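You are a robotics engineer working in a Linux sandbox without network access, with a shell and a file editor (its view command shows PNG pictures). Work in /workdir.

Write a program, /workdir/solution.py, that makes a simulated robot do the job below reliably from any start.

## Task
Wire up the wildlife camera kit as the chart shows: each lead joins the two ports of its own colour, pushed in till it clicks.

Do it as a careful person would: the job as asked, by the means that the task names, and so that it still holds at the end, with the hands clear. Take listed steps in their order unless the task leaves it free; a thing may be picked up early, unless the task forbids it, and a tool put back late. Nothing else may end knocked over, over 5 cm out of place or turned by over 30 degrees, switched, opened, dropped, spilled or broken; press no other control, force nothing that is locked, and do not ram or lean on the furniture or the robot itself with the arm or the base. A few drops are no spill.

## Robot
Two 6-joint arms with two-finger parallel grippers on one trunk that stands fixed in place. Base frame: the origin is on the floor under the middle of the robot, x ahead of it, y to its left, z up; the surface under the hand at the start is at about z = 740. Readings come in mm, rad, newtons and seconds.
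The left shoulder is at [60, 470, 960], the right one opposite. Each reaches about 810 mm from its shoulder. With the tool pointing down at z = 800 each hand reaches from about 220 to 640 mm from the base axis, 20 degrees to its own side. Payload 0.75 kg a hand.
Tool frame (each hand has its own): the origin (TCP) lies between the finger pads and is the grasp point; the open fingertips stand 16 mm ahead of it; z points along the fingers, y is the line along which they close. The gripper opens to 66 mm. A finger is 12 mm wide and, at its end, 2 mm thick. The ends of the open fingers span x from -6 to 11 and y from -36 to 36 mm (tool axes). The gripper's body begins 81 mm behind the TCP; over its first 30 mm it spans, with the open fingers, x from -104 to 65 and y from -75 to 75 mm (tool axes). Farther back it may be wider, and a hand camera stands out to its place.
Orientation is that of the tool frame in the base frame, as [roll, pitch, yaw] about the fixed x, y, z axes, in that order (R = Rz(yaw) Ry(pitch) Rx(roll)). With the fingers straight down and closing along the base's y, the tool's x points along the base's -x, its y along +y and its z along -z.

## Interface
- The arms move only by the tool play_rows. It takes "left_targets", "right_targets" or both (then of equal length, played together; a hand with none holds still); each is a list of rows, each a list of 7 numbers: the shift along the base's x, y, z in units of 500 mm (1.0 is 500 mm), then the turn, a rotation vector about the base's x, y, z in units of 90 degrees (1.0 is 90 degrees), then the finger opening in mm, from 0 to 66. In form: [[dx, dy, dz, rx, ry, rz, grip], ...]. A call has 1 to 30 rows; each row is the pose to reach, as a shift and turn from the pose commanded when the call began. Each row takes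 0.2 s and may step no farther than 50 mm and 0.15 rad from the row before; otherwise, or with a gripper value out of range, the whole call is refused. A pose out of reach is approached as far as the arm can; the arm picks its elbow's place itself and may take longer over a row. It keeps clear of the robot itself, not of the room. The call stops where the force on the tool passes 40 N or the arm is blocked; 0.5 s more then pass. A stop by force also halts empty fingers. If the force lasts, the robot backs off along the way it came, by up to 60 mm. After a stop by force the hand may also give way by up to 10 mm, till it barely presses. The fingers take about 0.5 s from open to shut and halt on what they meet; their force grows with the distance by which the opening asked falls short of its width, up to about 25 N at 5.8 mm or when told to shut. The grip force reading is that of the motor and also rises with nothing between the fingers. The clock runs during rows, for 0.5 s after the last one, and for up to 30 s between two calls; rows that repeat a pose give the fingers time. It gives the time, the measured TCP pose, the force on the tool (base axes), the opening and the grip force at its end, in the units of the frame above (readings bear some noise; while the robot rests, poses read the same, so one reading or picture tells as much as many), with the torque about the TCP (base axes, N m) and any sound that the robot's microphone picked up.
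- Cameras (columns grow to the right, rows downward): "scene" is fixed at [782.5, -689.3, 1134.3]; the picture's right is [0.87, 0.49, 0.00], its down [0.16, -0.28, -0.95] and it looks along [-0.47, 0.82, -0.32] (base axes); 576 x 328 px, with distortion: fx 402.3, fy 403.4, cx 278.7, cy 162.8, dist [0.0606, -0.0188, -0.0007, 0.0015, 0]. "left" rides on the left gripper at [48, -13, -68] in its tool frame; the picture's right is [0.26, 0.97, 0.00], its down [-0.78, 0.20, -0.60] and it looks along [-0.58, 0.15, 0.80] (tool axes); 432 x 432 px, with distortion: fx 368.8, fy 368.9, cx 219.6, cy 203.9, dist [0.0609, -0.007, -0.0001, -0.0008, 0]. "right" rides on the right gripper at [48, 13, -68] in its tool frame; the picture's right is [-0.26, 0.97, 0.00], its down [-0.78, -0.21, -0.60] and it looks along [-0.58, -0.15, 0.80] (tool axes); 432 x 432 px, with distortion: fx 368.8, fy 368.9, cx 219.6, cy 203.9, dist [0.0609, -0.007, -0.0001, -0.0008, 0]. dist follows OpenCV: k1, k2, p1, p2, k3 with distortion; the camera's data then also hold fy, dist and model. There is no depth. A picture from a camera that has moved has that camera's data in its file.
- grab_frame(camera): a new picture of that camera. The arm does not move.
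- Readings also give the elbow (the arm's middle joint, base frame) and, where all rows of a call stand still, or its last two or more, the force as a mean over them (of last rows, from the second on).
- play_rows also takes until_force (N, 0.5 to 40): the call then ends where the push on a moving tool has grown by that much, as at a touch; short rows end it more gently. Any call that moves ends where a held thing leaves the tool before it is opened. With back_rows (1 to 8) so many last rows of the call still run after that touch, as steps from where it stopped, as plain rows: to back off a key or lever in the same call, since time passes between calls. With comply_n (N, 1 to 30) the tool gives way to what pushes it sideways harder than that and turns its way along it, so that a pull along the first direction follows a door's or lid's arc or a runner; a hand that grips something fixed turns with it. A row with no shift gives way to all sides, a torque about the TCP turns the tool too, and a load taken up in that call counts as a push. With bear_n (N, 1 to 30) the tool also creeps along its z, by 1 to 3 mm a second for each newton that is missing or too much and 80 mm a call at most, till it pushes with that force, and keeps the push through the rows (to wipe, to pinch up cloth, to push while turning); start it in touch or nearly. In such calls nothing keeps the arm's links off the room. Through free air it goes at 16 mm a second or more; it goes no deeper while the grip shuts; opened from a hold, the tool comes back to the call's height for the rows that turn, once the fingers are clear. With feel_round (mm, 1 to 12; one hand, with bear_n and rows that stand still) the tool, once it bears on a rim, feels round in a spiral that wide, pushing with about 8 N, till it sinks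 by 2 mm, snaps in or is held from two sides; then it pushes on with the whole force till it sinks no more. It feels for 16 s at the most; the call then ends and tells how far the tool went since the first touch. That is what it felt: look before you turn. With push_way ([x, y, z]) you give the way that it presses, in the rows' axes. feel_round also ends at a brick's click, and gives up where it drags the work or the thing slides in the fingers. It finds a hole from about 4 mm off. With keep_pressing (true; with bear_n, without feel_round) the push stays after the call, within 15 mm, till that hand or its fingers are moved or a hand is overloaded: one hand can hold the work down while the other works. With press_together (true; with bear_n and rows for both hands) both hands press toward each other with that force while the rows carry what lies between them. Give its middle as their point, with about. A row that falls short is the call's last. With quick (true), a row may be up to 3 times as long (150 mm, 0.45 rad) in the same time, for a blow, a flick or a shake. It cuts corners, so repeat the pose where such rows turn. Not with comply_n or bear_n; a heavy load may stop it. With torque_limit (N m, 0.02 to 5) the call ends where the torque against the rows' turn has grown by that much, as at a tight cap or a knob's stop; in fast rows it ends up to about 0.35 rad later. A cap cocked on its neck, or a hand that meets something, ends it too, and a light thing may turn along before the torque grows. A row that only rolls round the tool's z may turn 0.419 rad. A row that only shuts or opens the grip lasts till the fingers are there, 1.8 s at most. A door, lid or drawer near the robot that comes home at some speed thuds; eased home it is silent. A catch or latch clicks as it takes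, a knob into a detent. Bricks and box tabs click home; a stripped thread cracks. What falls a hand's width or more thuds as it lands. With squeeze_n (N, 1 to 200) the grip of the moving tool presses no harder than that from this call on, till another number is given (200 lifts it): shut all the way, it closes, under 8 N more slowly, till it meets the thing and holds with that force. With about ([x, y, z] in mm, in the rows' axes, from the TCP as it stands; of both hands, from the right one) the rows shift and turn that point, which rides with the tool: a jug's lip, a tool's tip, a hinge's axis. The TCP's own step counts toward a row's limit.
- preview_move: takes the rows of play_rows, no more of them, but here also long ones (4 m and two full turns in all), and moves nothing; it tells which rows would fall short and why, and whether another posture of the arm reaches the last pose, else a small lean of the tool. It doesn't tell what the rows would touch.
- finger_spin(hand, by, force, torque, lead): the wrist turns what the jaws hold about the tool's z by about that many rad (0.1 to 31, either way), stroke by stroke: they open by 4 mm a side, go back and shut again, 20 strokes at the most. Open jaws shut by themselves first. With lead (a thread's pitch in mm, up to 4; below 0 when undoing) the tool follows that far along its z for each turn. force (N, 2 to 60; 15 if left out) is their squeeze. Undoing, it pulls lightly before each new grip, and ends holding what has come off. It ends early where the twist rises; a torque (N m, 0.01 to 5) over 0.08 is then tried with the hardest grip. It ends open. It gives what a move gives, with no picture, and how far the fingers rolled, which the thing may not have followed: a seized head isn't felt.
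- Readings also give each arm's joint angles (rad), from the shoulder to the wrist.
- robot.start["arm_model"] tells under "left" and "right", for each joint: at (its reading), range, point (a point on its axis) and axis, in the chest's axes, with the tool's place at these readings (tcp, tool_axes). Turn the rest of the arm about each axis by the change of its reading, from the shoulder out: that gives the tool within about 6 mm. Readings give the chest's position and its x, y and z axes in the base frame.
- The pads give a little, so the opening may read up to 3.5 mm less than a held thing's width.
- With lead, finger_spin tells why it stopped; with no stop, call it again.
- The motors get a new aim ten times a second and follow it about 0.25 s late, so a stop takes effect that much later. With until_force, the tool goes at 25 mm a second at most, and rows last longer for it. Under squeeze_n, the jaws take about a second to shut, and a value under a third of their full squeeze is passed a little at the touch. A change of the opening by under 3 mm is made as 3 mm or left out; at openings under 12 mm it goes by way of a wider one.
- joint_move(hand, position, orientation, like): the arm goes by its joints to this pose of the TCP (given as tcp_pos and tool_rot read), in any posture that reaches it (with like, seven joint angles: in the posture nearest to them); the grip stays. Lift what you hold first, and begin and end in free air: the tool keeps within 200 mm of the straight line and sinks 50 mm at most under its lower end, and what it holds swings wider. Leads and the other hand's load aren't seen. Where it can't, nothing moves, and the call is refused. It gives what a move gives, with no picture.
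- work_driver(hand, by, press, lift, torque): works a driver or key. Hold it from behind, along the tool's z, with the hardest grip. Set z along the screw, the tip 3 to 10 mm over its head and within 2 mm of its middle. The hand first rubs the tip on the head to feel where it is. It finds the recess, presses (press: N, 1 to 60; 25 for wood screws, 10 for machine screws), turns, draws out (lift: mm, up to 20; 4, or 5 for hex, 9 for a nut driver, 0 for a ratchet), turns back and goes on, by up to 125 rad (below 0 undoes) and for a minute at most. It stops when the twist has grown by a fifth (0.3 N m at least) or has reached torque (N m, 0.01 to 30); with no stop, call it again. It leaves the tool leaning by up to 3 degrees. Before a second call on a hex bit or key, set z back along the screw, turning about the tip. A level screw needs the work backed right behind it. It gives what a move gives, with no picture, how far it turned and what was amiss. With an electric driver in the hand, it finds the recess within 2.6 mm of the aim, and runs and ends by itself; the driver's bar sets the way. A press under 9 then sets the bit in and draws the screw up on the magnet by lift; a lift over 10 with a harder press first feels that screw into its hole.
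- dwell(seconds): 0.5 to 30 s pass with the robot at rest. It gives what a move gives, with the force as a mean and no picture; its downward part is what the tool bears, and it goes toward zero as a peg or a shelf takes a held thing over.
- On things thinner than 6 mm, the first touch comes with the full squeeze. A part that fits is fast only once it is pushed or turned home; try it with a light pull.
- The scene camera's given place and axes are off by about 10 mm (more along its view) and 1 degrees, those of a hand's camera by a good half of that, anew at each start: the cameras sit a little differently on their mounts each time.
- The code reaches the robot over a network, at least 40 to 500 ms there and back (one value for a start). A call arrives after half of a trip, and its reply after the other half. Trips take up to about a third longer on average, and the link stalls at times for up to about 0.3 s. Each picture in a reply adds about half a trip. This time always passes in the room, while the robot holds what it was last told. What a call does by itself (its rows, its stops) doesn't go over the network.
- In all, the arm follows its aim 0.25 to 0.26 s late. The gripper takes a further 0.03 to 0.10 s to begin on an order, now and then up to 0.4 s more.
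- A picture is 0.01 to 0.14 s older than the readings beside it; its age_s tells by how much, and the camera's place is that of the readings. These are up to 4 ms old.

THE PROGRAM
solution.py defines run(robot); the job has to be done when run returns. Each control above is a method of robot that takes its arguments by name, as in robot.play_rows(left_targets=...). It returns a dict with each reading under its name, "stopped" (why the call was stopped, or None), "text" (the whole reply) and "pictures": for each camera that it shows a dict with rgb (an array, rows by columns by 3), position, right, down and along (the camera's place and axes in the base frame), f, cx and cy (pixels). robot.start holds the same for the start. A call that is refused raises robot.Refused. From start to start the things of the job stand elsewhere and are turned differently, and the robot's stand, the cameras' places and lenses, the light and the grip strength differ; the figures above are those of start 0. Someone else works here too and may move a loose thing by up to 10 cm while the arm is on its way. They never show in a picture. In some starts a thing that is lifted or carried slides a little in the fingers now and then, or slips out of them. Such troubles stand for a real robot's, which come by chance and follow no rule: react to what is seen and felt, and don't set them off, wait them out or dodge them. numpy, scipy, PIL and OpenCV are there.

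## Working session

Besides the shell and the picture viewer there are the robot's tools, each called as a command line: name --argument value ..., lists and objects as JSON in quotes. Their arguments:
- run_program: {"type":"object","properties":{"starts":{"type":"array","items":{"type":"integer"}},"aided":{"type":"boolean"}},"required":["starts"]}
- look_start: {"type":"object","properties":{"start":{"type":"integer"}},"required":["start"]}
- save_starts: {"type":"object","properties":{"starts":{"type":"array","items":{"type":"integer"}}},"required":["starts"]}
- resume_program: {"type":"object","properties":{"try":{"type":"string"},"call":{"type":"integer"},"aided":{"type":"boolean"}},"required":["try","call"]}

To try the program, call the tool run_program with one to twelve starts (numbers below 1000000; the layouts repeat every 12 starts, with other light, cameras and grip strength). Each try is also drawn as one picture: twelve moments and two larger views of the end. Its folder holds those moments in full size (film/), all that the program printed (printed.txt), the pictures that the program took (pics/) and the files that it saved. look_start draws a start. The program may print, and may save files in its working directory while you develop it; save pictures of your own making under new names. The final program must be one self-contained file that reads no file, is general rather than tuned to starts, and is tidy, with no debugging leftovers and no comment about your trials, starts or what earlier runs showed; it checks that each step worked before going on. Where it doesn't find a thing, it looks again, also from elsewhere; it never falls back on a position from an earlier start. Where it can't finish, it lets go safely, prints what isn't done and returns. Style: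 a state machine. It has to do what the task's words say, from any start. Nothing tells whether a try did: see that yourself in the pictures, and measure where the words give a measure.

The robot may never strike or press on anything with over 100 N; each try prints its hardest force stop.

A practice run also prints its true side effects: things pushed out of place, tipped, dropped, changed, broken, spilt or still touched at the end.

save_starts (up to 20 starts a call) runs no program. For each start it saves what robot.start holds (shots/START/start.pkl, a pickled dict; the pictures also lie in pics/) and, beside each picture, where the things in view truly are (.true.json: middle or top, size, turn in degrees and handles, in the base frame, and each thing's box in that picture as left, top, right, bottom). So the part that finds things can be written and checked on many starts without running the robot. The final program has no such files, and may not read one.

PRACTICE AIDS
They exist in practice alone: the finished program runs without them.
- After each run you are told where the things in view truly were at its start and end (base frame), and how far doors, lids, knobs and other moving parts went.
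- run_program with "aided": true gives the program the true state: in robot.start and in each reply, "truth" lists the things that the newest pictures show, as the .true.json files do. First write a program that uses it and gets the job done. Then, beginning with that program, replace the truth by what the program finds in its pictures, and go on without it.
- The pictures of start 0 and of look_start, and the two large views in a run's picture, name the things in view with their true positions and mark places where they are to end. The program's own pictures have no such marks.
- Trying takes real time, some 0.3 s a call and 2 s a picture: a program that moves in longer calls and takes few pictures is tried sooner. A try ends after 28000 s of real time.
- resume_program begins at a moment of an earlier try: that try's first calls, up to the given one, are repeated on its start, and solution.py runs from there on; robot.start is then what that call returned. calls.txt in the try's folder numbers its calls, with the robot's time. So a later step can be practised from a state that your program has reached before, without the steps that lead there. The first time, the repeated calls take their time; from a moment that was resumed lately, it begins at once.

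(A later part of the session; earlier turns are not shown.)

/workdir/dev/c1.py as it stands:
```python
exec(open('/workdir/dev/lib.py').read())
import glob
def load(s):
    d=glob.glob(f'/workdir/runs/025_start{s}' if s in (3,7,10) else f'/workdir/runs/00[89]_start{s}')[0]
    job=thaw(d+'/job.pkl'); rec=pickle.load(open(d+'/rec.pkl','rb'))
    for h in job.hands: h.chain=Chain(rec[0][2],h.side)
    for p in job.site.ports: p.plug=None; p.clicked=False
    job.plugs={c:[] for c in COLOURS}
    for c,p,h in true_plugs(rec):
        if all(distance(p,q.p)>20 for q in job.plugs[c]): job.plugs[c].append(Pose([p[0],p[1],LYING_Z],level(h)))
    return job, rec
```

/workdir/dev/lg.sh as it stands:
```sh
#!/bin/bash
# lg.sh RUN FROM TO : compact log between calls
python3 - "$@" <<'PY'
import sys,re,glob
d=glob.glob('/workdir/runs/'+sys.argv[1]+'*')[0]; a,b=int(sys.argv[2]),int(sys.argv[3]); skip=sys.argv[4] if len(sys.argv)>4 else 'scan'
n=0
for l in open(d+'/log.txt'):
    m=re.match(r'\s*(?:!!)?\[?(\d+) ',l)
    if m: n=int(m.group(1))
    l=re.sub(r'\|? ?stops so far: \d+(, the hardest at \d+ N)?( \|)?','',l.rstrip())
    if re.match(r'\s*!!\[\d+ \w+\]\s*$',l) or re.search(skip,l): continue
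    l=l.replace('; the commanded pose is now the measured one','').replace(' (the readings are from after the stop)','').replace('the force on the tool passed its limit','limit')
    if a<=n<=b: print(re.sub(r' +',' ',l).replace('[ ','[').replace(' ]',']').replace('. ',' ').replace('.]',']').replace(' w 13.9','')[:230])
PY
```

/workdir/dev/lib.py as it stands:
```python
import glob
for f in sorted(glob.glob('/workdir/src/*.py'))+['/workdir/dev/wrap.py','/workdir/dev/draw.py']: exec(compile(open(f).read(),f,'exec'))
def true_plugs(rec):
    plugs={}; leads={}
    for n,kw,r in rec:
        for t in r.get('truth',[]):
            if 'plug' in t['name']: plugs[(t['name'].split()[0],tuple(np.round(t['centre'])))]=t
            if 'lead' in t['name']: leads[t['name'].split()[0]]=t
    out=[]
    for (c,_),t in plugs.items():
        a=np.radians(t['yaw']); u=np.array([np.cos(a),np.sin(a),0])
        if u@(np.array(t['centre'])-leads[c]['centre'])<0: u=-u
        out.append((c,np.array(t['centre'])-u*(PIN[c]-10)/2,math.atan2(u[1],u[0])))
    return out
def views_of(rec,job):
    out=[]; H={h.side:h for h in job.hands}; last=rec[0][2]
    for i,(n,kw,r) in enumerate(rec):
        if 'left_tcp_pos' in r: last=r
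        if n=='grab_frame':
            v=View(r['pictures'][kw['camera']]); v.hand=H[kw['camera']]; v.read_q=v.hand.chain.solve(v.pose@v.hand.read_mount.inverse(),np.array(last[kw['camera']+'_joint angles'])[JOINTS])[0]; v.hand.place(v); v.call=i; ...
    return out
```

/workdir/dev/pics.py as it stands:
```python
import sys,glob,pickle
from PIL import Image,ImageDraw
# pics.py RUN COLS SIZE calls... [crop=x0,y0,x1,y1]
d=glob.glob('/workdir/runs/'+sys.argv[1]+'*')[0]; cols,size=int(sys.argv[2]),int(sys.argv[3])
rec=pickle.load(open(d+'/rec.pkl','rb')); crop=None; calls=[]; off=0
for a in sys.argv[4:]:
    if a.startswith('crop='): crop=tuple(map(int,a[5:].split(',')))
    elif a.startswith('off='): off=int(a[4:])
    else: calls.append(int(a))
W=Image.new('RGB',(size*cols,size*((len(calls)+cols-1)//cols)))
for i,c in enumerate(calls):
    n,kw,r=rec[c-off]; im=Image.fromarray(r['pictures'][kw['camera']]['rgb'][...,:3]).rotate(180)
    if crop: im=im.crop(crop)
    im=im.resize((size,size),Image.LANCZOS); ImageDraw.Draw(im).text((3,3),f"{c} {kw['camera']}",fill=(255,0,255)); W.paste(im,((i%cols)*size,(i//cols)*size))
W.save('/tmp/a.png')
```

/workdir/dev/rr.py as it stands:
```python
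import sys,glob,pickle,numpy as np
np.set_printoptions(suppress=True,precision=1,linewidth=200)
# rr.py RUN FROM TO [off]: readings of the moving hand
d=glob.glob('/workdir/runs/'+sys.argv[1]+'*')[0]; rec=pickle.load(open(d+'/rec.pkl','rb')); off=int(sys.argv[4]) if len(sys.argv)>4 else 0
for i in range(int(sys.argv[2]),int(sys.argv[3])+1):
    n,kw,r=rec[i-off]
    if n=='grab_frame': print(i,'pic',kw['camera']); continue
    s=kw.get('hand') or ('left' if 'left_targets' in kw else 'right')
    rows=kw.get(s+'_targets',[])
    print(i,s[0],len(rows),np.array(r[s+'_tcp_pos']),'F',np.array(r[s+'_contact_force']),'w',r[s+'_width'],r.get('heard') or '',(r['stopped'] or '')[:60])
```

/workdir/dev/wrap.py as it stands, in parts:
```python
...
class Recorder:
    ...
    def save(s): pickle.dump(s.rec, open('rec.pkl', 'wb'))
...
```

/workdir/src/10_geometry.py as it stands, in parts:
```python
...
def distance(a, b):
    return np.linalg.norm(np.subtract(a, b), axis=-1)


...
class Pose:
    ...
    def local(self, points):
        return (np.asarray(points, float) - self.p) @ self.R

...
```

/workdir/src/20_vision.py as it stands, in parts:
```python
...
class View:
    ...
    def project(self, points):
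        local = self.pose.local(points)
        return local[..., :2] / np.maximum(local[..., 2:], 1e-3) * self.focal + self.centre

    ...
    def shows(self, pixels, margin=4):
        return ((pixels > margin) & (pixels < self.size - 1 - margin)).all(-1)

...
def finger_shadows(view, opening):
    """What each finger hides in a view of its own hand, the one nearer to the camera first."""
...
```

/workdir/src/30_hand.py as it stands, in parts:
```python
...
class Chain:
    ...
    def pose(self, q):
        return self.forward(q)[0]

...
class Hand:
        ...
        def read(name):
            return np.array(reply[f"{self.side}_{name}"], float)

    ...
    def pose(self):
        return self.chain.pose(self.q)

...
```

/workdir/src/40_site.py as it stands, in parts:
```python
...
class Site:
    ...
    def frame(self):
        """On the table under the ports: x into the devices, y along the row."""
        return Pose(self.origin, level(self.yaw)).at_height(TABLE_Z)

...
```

```bash
cd /workdir; python3 dev/rr.py 026_start0 116 132;  dev/lg.sh 026_start0 130 700 'scan|tip |sight|hold|track|entry|grasped|\] \w+|heard' | cut -c1-150 | grep -v "plan take" ; python3 dev/pics.py 026_start0 3 420 80 117 121; cp /tmp/a.png /tmp/b.png; python3 dev/pics.py 026_start2 4 320 111 114 119 122 167 207 257 260 322 327 331 334; python3 -c "
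from PIL import Image
a,b=Image.open('/tmp/b.png'),Image.open('/tmp/a.png'); W=Image.new('RGB',(1280,a.size[1]+b.size[1])); W.paste(a,(0,0)); W.paste(b,(0,a.size[1])); W.save('/tmp/a.png')"
```

```text
116 r 2 [541.2 -73.5 801.9] F [2.1 3.  1.8] w 17.6  
117 pic right
118 r 2 [547.8 -75.6 775.8] F [-8.6 -7.8  2.7] w 17.6  
119 r 2 [548.8 -72.  784.7] F [11.6 11.5 -2.9] w 17.6  
120 r 2 [547.  -74.1 777.6] F [-4.7 -4.4  2.3] w 17.6  
121 pic right
122 r 2 [553.9 -75.  767.7] F [-10.4  -9.5   1.7] w 17.6  
123 r 2 [555.  -72.8 765.6] F [-3.6 -3.6  2.5] w 17.6  
124 r 2 [554.  -73.7 761.7] F [-8.  -7.7  1.3] w 17.6  
125 r 2 [554.  -73.7 761.9] F [ 1.4  1.7 -3.3] w 17.6  
126 r 2 [553.9 -74.2 760.6] F [-4.  -2.9  7.7] w 17.8  
127 r 2 [554.1 -73.8 760.6] F [-4.3 -2.1  8.5] w 18.3  
128 r 2 [554.1 -73.8 760.7] F [-6.3 -4.2  7.2] w 18.1  
129 r 3 [554.3 -73.1 760.9] F [-3.3 -3.3  7.2] w 0.0  
130 r 2 [543.  -71.6 781.7] F [10.6  9.5 -3.6] w 0.0  
131 r 2 [542.4 -72.  779.4] F [ 8.2  6.8 -1.3] w 0.0  
132 r 3 [542.4 -72.5 779.5] F [-4.3 -3.6 -0.5] w 25.1  
 148 cable [0 -0.5 0]r[0 0 0.5]
 150 cable [-0 0.3 0]r[0 0 0.3]
>> Setback in tow: the fingers did not get the green cable alone
 176 cable [0 -0 0]r[0 0 -6.5]
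>> Setback in tow: the green cable is not where it was seen
 190 cable [0 0.1 0]r[0 0 -5.7]
>> Setback in tow: the green cable is not where it was seen
 204 cable [0 0.3 0]r[0 0 -5.3]
>> Setback in tow: the green cable is not where it was seen
 236 cable [-0 -0 0]r[0 0 0]
 240 cable [-0 0.2 0]r[0 0 -0.3]
>> Setback in tow: the fingers did not get the green cable alone
 267 cable [0 1 0]r[0 0 0]
 270 cable [0 -0.6 0]r[0 0 -0.3]
>> Setback in tow: the fingers did not get the green cable alone
 340 cable [0 -3.4 0]r[0 0 -0.4]
 343 cable [0 0.9 0]r[0 0 1.3]
 625 cable [0 0.7 0]r[0 0 -4.6]
>> Setback in tow: the green cable is not where it was seen
>> watchdog
>> calls 628 sim 1178 real 1118 s cpu 107
```

View /tmp/a.png

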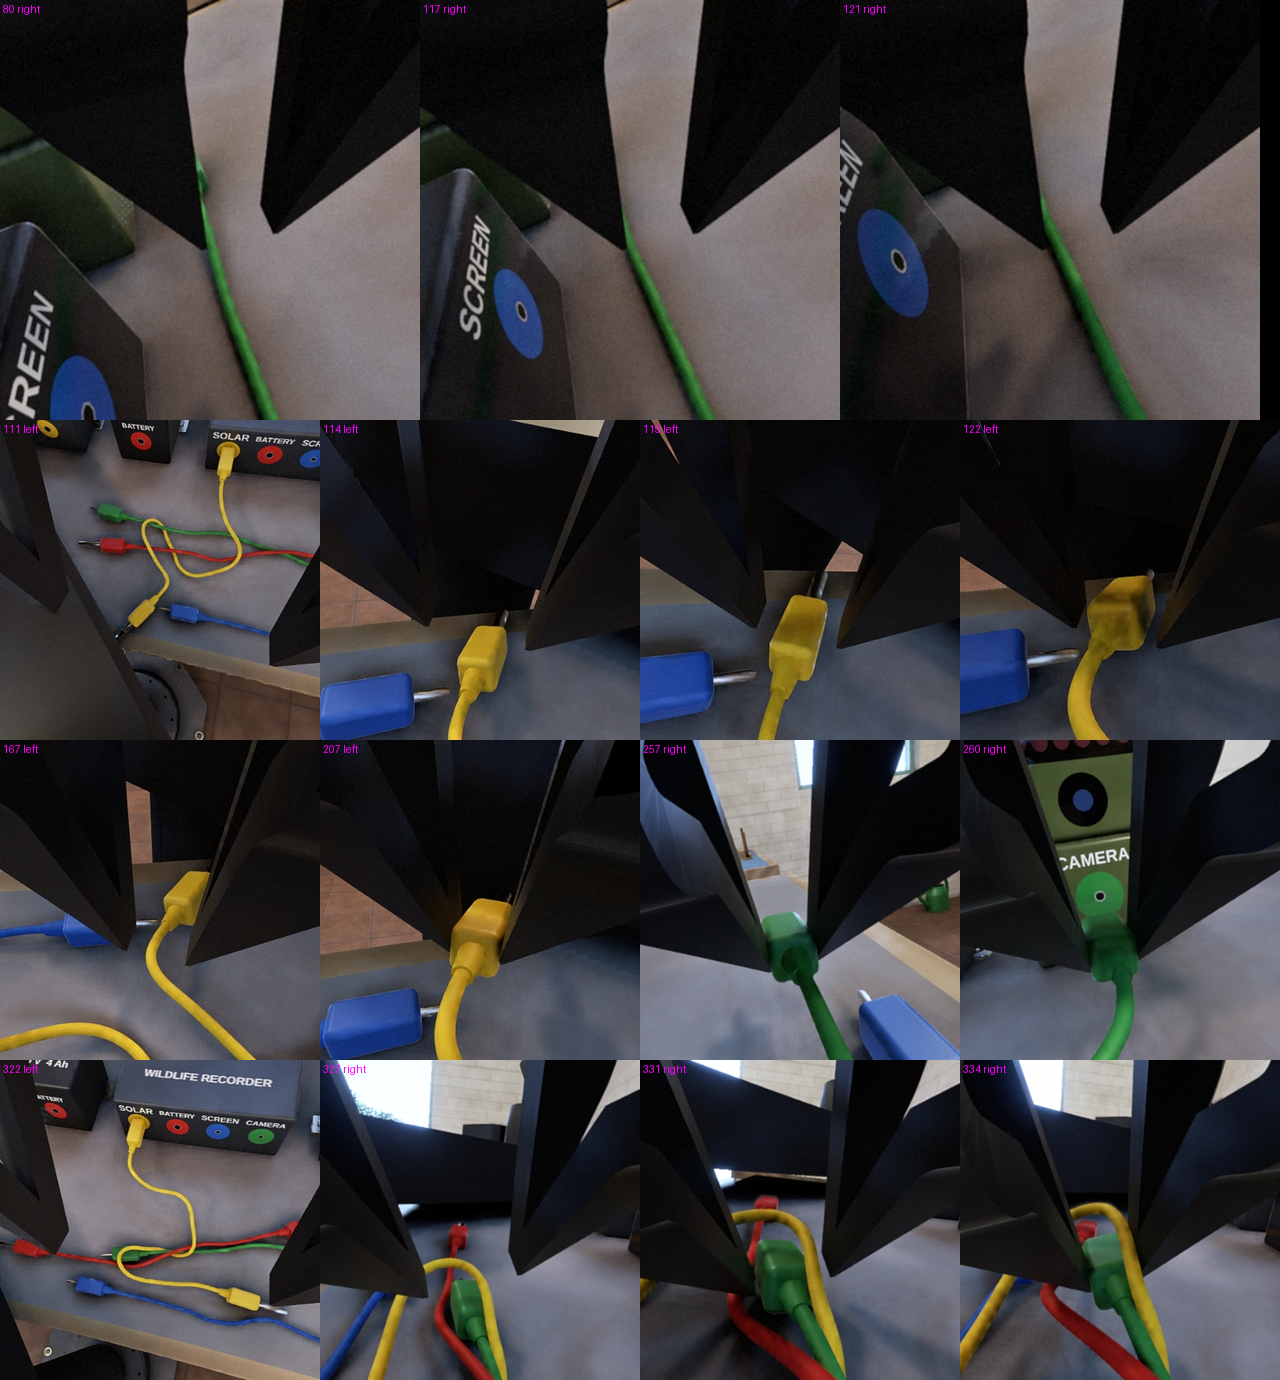

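```bash
cd /workdir
cat > dev/ortho.py <<'E'
def ortho(views,site,k=1.0):
    mid=site.frame.local(np.mean([p.p for p in site.row],0))[1]
    D,S=np.meshgrid(np.arange(10,-245,-1/k),np.arange(380,-380,-1/k)+mid,indexing='ij')
    P=site.frame(np.stack([D,S,0*D+2.5],-1)); out=np.zeros(D.shape+(3,),np.float32); best=np.full(D.shape,1e9)
    for v in views:
        px=v.project(P).astype(np.float32); hid=sum(finger_shadows(v,66))
        c=distance(P,v.pose.p)+1e9*(~v.shows(px)|(cv2.remap(hid,px,None,cv2.INTER_NEAREST)>0))
        im=cv2.remap(v.rgb,px,None,cv2.INTER_LINEAR); m=c<best; out[m]=im[m]; best=np.minimum(best,c)
    return out.clip(0,255).astype(np.uint8)
E
cat > dev/c6.py <<'E'
exec(open('/workdir/dev/c1.py').read()); exec(open('/workdir/dev/ortho.py').read())
ims=[]
for s in (2,4,10,7):
    job,rec=load(s); V=views_of(rec,job)[-5:]
    ims.append(ortho(V,job.site,1.4)[20:300,:])
Image.fromarray(np.vstack(ims)).save('/tmp/a.png')
E
python3 dev/c6.py
```

```text
(no output)
```

View /tmp/a.png

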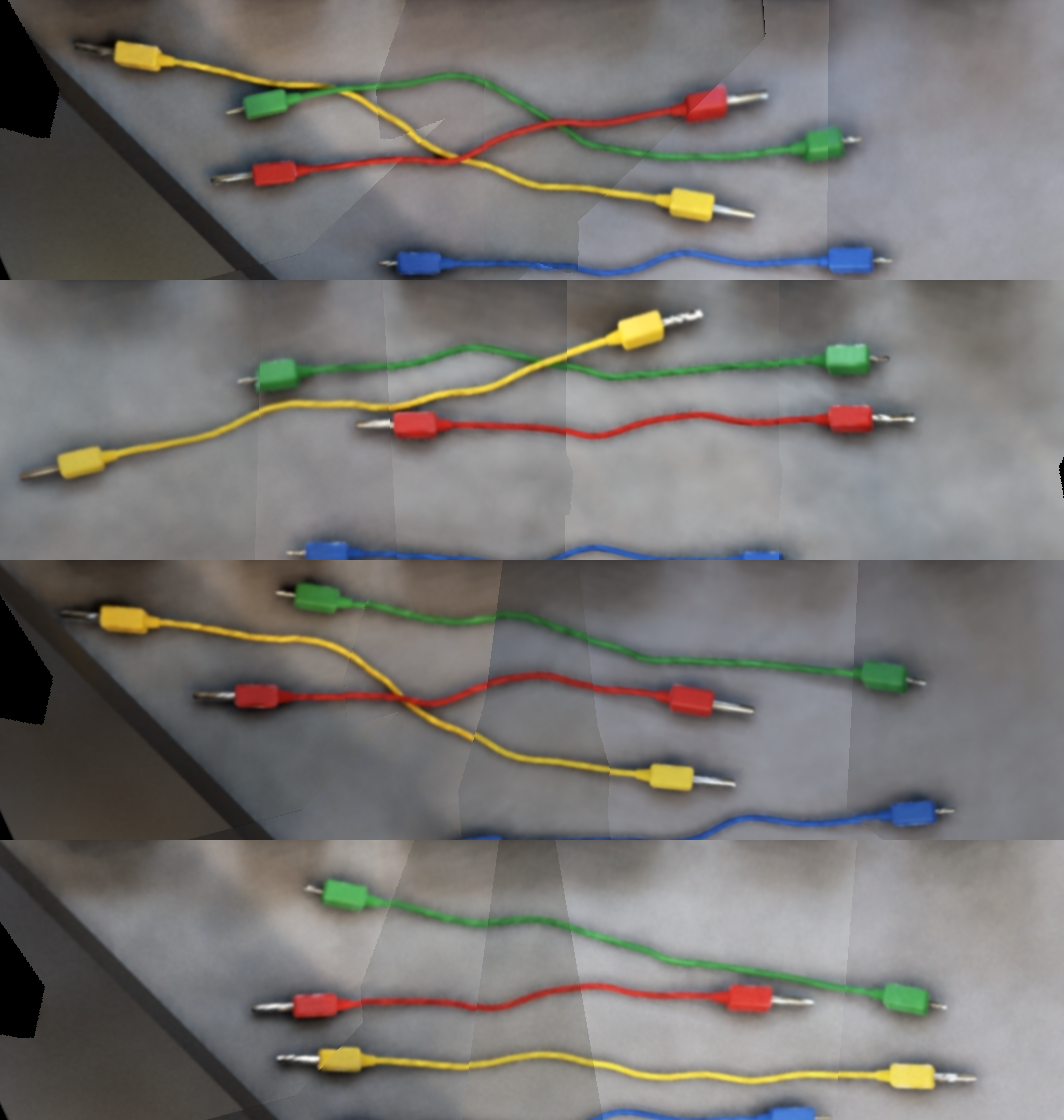

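```bash
cd /workdir && wc -l src/* && cat src/10_geometry.py src/30_hand.py
```

```text
  128 src/10_geometry.py
  347 src/20_vision.py
  258 src/30_hand.py
  172 src/40_site.py
  147 src/50_room.py
  269 src/55_plans.py
  630 src/60_job.py
 1951 total
"""Wires up the wildlife camera kit: each lead is plugged into the two ports of its own colour.

Lengths are in mm and angles in rad. A plug's frame has its origin in the middle of the body and
x along the pin; a port's frame has its origin in the hole's mouth, x into the hole and z up.
"""
import contextlib
import copy
import functools
import itertools
import math
from collections import Counter, namedtuple

import cv2
import numpy as np
from scipy.spatial.transform import Rotation

SIDES = ("left", "right")
COLOURS = ("yellow", "red", "blue", "green")

# The kit.
TABLE_Z = 740.0
PORT_Z = TABLE_Z + 36.0
RING_RADIUS = 13.0
BODY = np.array([15.0, 7.5, 7.5])  # half sizes of a plug's body
BODY_ROUNDING = 3.0
LYING_Z = TABLE_Z + BODY[2]
CABLE_Z = TABLE_Z + 2.5
PIN = {"yellow": 30.0, "red": 30.0, "blue": 14.0, "green": 14.0}
SPAN = {"yellow": 410.0, "red": 310.0, "blue": 310.0, "green": 410.0}  # from body to body

UP = np.array([0.0, 0.0, 1.0])
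NO_POINTS = np.zeros((0, 3))


# ---------------------------------------------------------------------------------- geometry

def unit(vector):
    return vector / np.linalg.norm(vector, axis=-1, keepdims=True)


def wrap(angle):
    return (angle + math.pi) % math.tau - math.pi


def turn(vector):
    """The rotation matrix of a rotation vector."""
    return cv2.Rodrigues(np.array(vector, float))[0]


def turn_of(matrix):
    """The rotation vector of a rotation matrix."""
    return cv2.Rodrigues(np.array(matrix, float))[0].ravel()


def level(yaw):
    return turn([0.0, 0.0, yaw])


def squared_up(matrix):
    u, _, vt = np.linalg.svd(np.array(matrix, float))
    return u @ vt


def tool_axes(heading, tilt):
    """Fingers down and closing across the heading, with their tips leaning toward it by tilt."""
    return level(heading) @ turn([0.0, math.pi - tilt, 0.0])


def heading_of(axes):
    """The heading of a frame, taken from its y axis so that a tilt does not matter."""
    return math.atan2(-axes[0, 1], axes[1, 1])


def direction(heading):
    return np.array([math.cos(heading), math.sin(heading), 0.0])


def pointing(spot, toward):
    """The level frame at a spot whose x axis points toward another."""
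    return Pose(spot, level(math.atan2(toward[1] - spot[1], toward[0] - spot[0])))


def distance(a, b):
    return np.linalg.norm(np.subtract(a, b), axis=-1)


def grid(*axes):
    return np.array(list(itertools.product(*axes)), float)


class Pose:
    """A rigid frame. Calling it carries points from the frame into its parent."""

    def __init__(self, p=(0, 0, 0), R=np.eye(3)):
        self.p, self.R = np.array(p, float), R

    def __call__(self, points):
        return self.p + np.asarray(points, float) @ self.R.T

    def __matmul__(self, other):
        return Pose(self(other.p), self.R @ other.R)

    def inverse(self):
        return Pose(-self.p @ self.R, self.R.T)

    def local(self, points):
        return (np.asarray(points, float) - self.p) @ self.R

    def moved(self, shift, rotation=(0, 0, 0)):
        """Shifted and turned about its origin, in the parent's axes."""
        return Pose(self.p + shift, turn(rotation) @ self.R)

    def stepped(self, shift, rotation=(0, 0, 0)):
        """Shifted and turned in its own axes."""
        return self @ Pose(shift, turn(rotation))

    def at_height(self, z):
        return Pose([self.p[0], self.p[1], z], self.R)

    def way_to(self, other):
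        """The shift and the rotation vector that lead to the other frame, in the parent's axes."""
        return np.r_[other.p - self.p, turn_of(other.R @ self.R.T)]

    @property
    def heading(self):
        return heading_of(self.R)


# -------------------------------------------------------------------------------------- arms

JOINTS = [0, 1, 3, 4, 5, 6]  # the readings hold a seventh, fixed joint
JOINT_STIFFNESS = np.array([72.0, 240.0, 227.0, 78.0, 100.0, 20.0])  # N m per rad
MOST_LAG = 0.125  # of the first joint behind its command; with more the arm counts as blocked
SIDE_PUSH = 0.35  # the share of a push that may go sideways to relieve that joint
HAND_LENGTH = 200.0  # from the wrist to the TCP


class Setback(Exception):
    """A step did not work out."""


class NoWay(Setback):
    """A hand cannot get to a pose; it has not moved."""


class Chain:
    """The kinematics of one arm."""

    def __init__(self, start, side):
        model, chest = start["arm_model"][side], np.round(start["chest position"])
        self.rest = np.array(model["at"])[JOINTS]
        self.points = np.array(model["point"])[JOINTS] + chest
        self.axes = unit(np.array(model["axis"])[JOINTS])
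        self.tool = Pose(model["tcp"] + chest, squared_up(np.transpose(model["tool_axes"])))
        self.shoulder = self.points[1]
        # The limits keep off the straight elbow and the straight wrist.
        self.low, self.high = (np.array(model["range"])[JOINTS] + [0.03, -0.03]).T
        self.low[[2, 4]] = 0.48, 0.28
        stretched = self.pose(np.where(np.arange(6) == 2, self.low, self.rest))
        self.reach = distance(stretched([0, 0, -HAND_LENGTH]), self.shoulder) + 3

    def forward(self, q):
        """The tool's pose, and a point and the direction of each joint's axis."""
        p, R, points, axes = np.zeros(3), np.eye(3), [], []
        for point, axis, angle in zip(self.points, self.axes, q - self.rest):
            points.append(p + R @ point)
            axes.append(R @ axis)
            R = R @ turn(axis * angle)
            p = points[-1] - R @ point
        return Pose(p, R) @ self.tool, np.array(points), np.array(axes)

    def pose(self, q):
        return self.forward(q)[0]

    def jacobian(self, q, point):
        _, points, axes = self.forward(q)
        return np.vstack([np.cross(axes, point - points).T, axes.T])

    def solve(self, pose, q):
        """The joint angles near q that come closest to a pose, and by how much they miss it."""
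        weights = np.repeat([1.0, HAND_LENGTH], 3)
        for _ in range(20):
            now = self.pose(q)
            error = now.way_to(pose) * weights
            if np.linalg.norm(error) < 0.02:
                break
            slope = self.jacobian(q, now.p) * weights[:, None]
            step = np.linalg.solve(slope.T @ slope + 4 * np.eye(6), slope.T @ error)
            q = q + step * min(1.0, 0.5 / np.abs(step).max())
        return q, np.linalg.norm(error)

    def inverse(self, pose, q=None, spare=0.0):
        """The joint angles for a pose, near q or in the usual posture; None if there are none."""
        wrist = pose([0, 0, -HAND_LENGTH]) - self.shoulder
        if np.linalg.norm(wrist) > self.reach:
            return None
        if q is None:
            bearing = math.atan2(wrist[1], wrist[0])
            q, miss = self.solve(pose, np.array([-bearing, 0.5, 1.3, 0.0, 1.2, wrap(pose.heading - bearing)]))
            q = wrap(q)
        else:
            q, miss = self.solve(pose, q)
        return q if miss < 0.1 and (q > self.low + spare).all() and (q < self.high - spare).all() else None

    def within_reach(self, pose):
        """The pose, drawn in toward the shoulder as far as it takes to reach it."""
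        inward = unit((self.shoulder - pose.p) * [1, 1, 0])
        drawn = (pose.moved(length * inward) for length in range(0, 160, 15))
        return next((near for near in drawn if self.inverse(near) is not None), pose)

    def route(self, q, goal, stride=25.0):
        """Joint angles from q to a pose, on the straight way if the arm can follow it."""
        origin, end = self.pose(q), self.inverse(goal)
        if end is None:
            return None
        # The heading turns that way round which keeps the last joint in its range.
        swing = (end[5] - end[0] + end[3]) - (q[5] - q[0] + q[3])
        swing += wrap(goal.heading - origin.heading - swing)
        lean = turn_of(level(-swing) @ goal.R @ origin.R.T)
        length = max(distance(goal.p, origin.p), 280 * math.hypot(swing, np.linalg.norm(lean)),
                     180 * np.abs(end - q).max(), 1)
        shares = np.linspace(0, 1, math.ceil(length / stride) + 1)[1:]
        route = [q]
        for t in shares:
            between = Pose(origin.p + t * (goal.p - origin.p), level(t * swing) @ turn(t * lean) @ origin.R)
            route.append(self.inverse(between, route[-1]))
            if route[-1] is None or np.abs(route[-1] - route[-2]).max() > 0.3:
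                return [q + share * (end - q) for share in shares]
        return route[1:]

    def lead(self, q, sense):
        """By how much a command must lead each joint against weight and friction."""
        tool, points, axes = self.forward(q)
        masses = ((0.91, points[2]), (0.45, points[4]), (0.85, tool([-8, 0, -95])))
        load = sum(np.cross(at - points[1], -9.81e-3 * mass * UP) @ axes[1] for mass, at in masses)
        sag = np.array([0, -5 - 1.7 * load, -8.5, 0, 0, 0])
        friction = np.array([2.5, 3.5 + 1.4 * abs(load), 7, 2, 2.5, 2.5])
        return (sag + friction * sense) / 1000

    def strain(self, q, point, force):
        """By how much a command must lead each of the soft joints to push at a point."""
        return self.jacobian(q, point)[:3].T @ force / (1000 * JOINT_STIFFNESS)

    def most_push(self, point, way):
        """The hardest level push that the first joint allows at a point."""
        arm = (point - self.points[0]) * [1, 1, 0]
        lever = abs(np.cross(arm, way)[2]) - SIDE_PUSH * abs(arm @ way)
        return 1000 * JOINT_STIFFNESS[0] * MOST_LAG / max(lever, 1)


class Hand:
    """One arm with its gripper and camera. Its poses are calibrated ones, not the readings."""

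    def __init__(self, robot, side):
        self.robot, self.side = robot, side
        self.chain = Chain(robot.start, side)
        self.opening = 66.0
        self.offsets = np.zeros(6)  # true minus read joint angles
        self.mount_error = np.zeros(6)
        self.bloom = 0.25
        self.clicked = False
        self.take(robot.start)
        self.aim = self.read_pose  # the pose last commanded
        self.read_mount = self.read_pose.inverse() @ View(robot.start["pictures"][side]).pose
        self.sense = np.zeros(6)  # the way in which each joint moved last
        self.trim = np.zeros(6)  # the lead that the joints need beyond the model's
        self.in_step = False  # whether the commanded pose is known exactly

    def listen(self, reply):
        self.clicked |= any(sound in str(reply.get("heard")) for sound in ("snap", "click"))

    def take(self, reply):
        def read(name):
            return np.array(reply[f"{self.side}_{name}"], float)

        self.read_pose = Pose(read("tcp_pos"), Rotation.from_euler("xyz", read("tool_rot")).as_matrix())
        self.read_q = self.chain.solve(self.read_pose, read("joint angles")[JOINTS])[0]
        self.force, self.width = read("contact_force"), float(read("width"))
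        self.listen(reply)

    @property
    def q(self):
        return self.read_q + self.offsets

    @property
    def pose(self):
        return self.chain.pose(self.q)

    @property
    def mount(self):
        return self.read_mount.moved(self.mount_error[:3], self.mount_error[3:])

    def place(self, view):
        """Gives a view of this hand's camera its calibrated pose."""
        view.tool = self.chain.pose(view.read_q + self.offsets)
        view.pose, view.bloom = view.tool @ self.mount, self.bloom

    def look(self):
        reply = self.robot.grab_frame(camera=self.side)
        self.listen(reply)
        view = View(reply["pictures"][self.side])
        view.hand, view.read_q = self, self.read_q
        self.place(view)
        return view

    def send(self, commands):
        """Commands joint angles, as rows of tool poses; tells why the arm stopped, if it did."""
        aims = [self.aim]
        for command in commands:
            way = aims[-1].way_to(self.chain.pose(command - self.offsets))
            count = math.ceil(max(1, np.linalg.norm(way[:3]) / 48, np.linalg.norm(way[3:]) / 0.14))
            aims += [aims[-1].moved(t * way[:3], t * way[3:]) for t in np.arange(1, count + 1) / count]
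        aims = aims[1:] + aims[-1:]
        return next(filter(None, (self.play(aims[k:k + 30]) for k in range(0, len(aims), 30))), None)

    def play(self, aims):
        rows = [[*(self.aim.way_to(aim) / np.repeat([500, math.pi / 2], 3)).tolist(), float(self.opening)]
                for aim in aims]
        return self.note_move(self.robot.play_rows(**{f"{self.side}_targets": rows}), aims[-1])

    def note_move(self, reply, aim):
        self.take(reply)
        self.aim = aim
        if reply["stopped"]:
            # The robot then holds the pose that it has got to, against the weight of the arm.
            self.aim = self.chain.pose(self.read_q + 0.8 * self.chain.lead(self.q, 0))
            self.in_step = False
        return reply["stopped"]

    def follow(self, route, free=True):
        """Moves along joint angles; in free air it learns by how much each joint trails."""
        last, commands = self.q, []
        self.trim *= math.exp(-np.abs(route[-1] - last).max() / 0.3)
        for q in route:
            self.sense = np.where(np.abs(q - last) > 0.0012, np.sign(q - last), self.sense)
            commands.append(q + self.chain.lead(q, self.sense) + self.trim)
            last = q
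        stopped = self.send(commands)
        if stopped:
            raise Setback(f"the {self.side} hand was stopped: {stopped}")
        if free:
            self.trim = np.clip(self.trim + 0.55 * np.clip(last - self.q, -0.015, 0.015), -0.03, 0.03)

    def go(self, goal, free=True):
        route = self.chain.route(self.q, goal)
        if route is None:
            raise NoWay(f"the {self.side} hand cannot reach its goal")
        self.follow(route, free)

    def settle(self, goal, tolerance):
        """Goes to a pose in free air, and again while it comes to rest off it."""
        for _ in range(4):
            self.go(goal)
            if distance(self.pose.p, goal.p) < tolerance:
                break

    def press(self, goal, point, force):
        """Leans toward a pose close by while pushing at a point; tells why it stopped, if it did."""
        now, q = self.q, self.chain.solve(goal, self.q)[0]
        self.sense = np.clip((q - now) / 0.002, -1, 1)
        lag = q - now + self.chain.lead(q, self.sense) + self.trim + self.chain.strain(q, point, force)
        if abs(lag[0]) > MOST_LAG:
            aside = self.chain.strain(q, point, SIDE_PUSH * np.cross(UP, force))
            lag -= aside * np.clip((lag[0] - math.copysign(MOST_LAG, lag[0])) / aside[0], -1, 1)
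            lag[0] = np.clip(lag[0], -MOST_LAG, MOST_LAG)
        return self.send([now + lag])

    def relax(self):
        self.press(self.pose, self.pose.p, np.zeros(3))

    def grip(self, opening):
        self.opening = opening
        self.play([self.aim] * 3)

    def swing_to(self, goal):
        """Goes to a pose in free air by its joints, which also makes the commanded pose known."""
        q = self.chain.inverse(goal) - self.offsets
        aim = self.chain.pose(q)
        reply = self.robot.joint_move(hand=self.side, position=aim.p.tolist(),
                                      orientation=Rotation.from_matrix(aim.R).as_euler("xyz").tolist(),
                                      like=np.insert(q, 2, 0.0).tolist())
        self.in_step = True
        self.trim = np.zeros(6)
        self.note_move(reply, aim)
```

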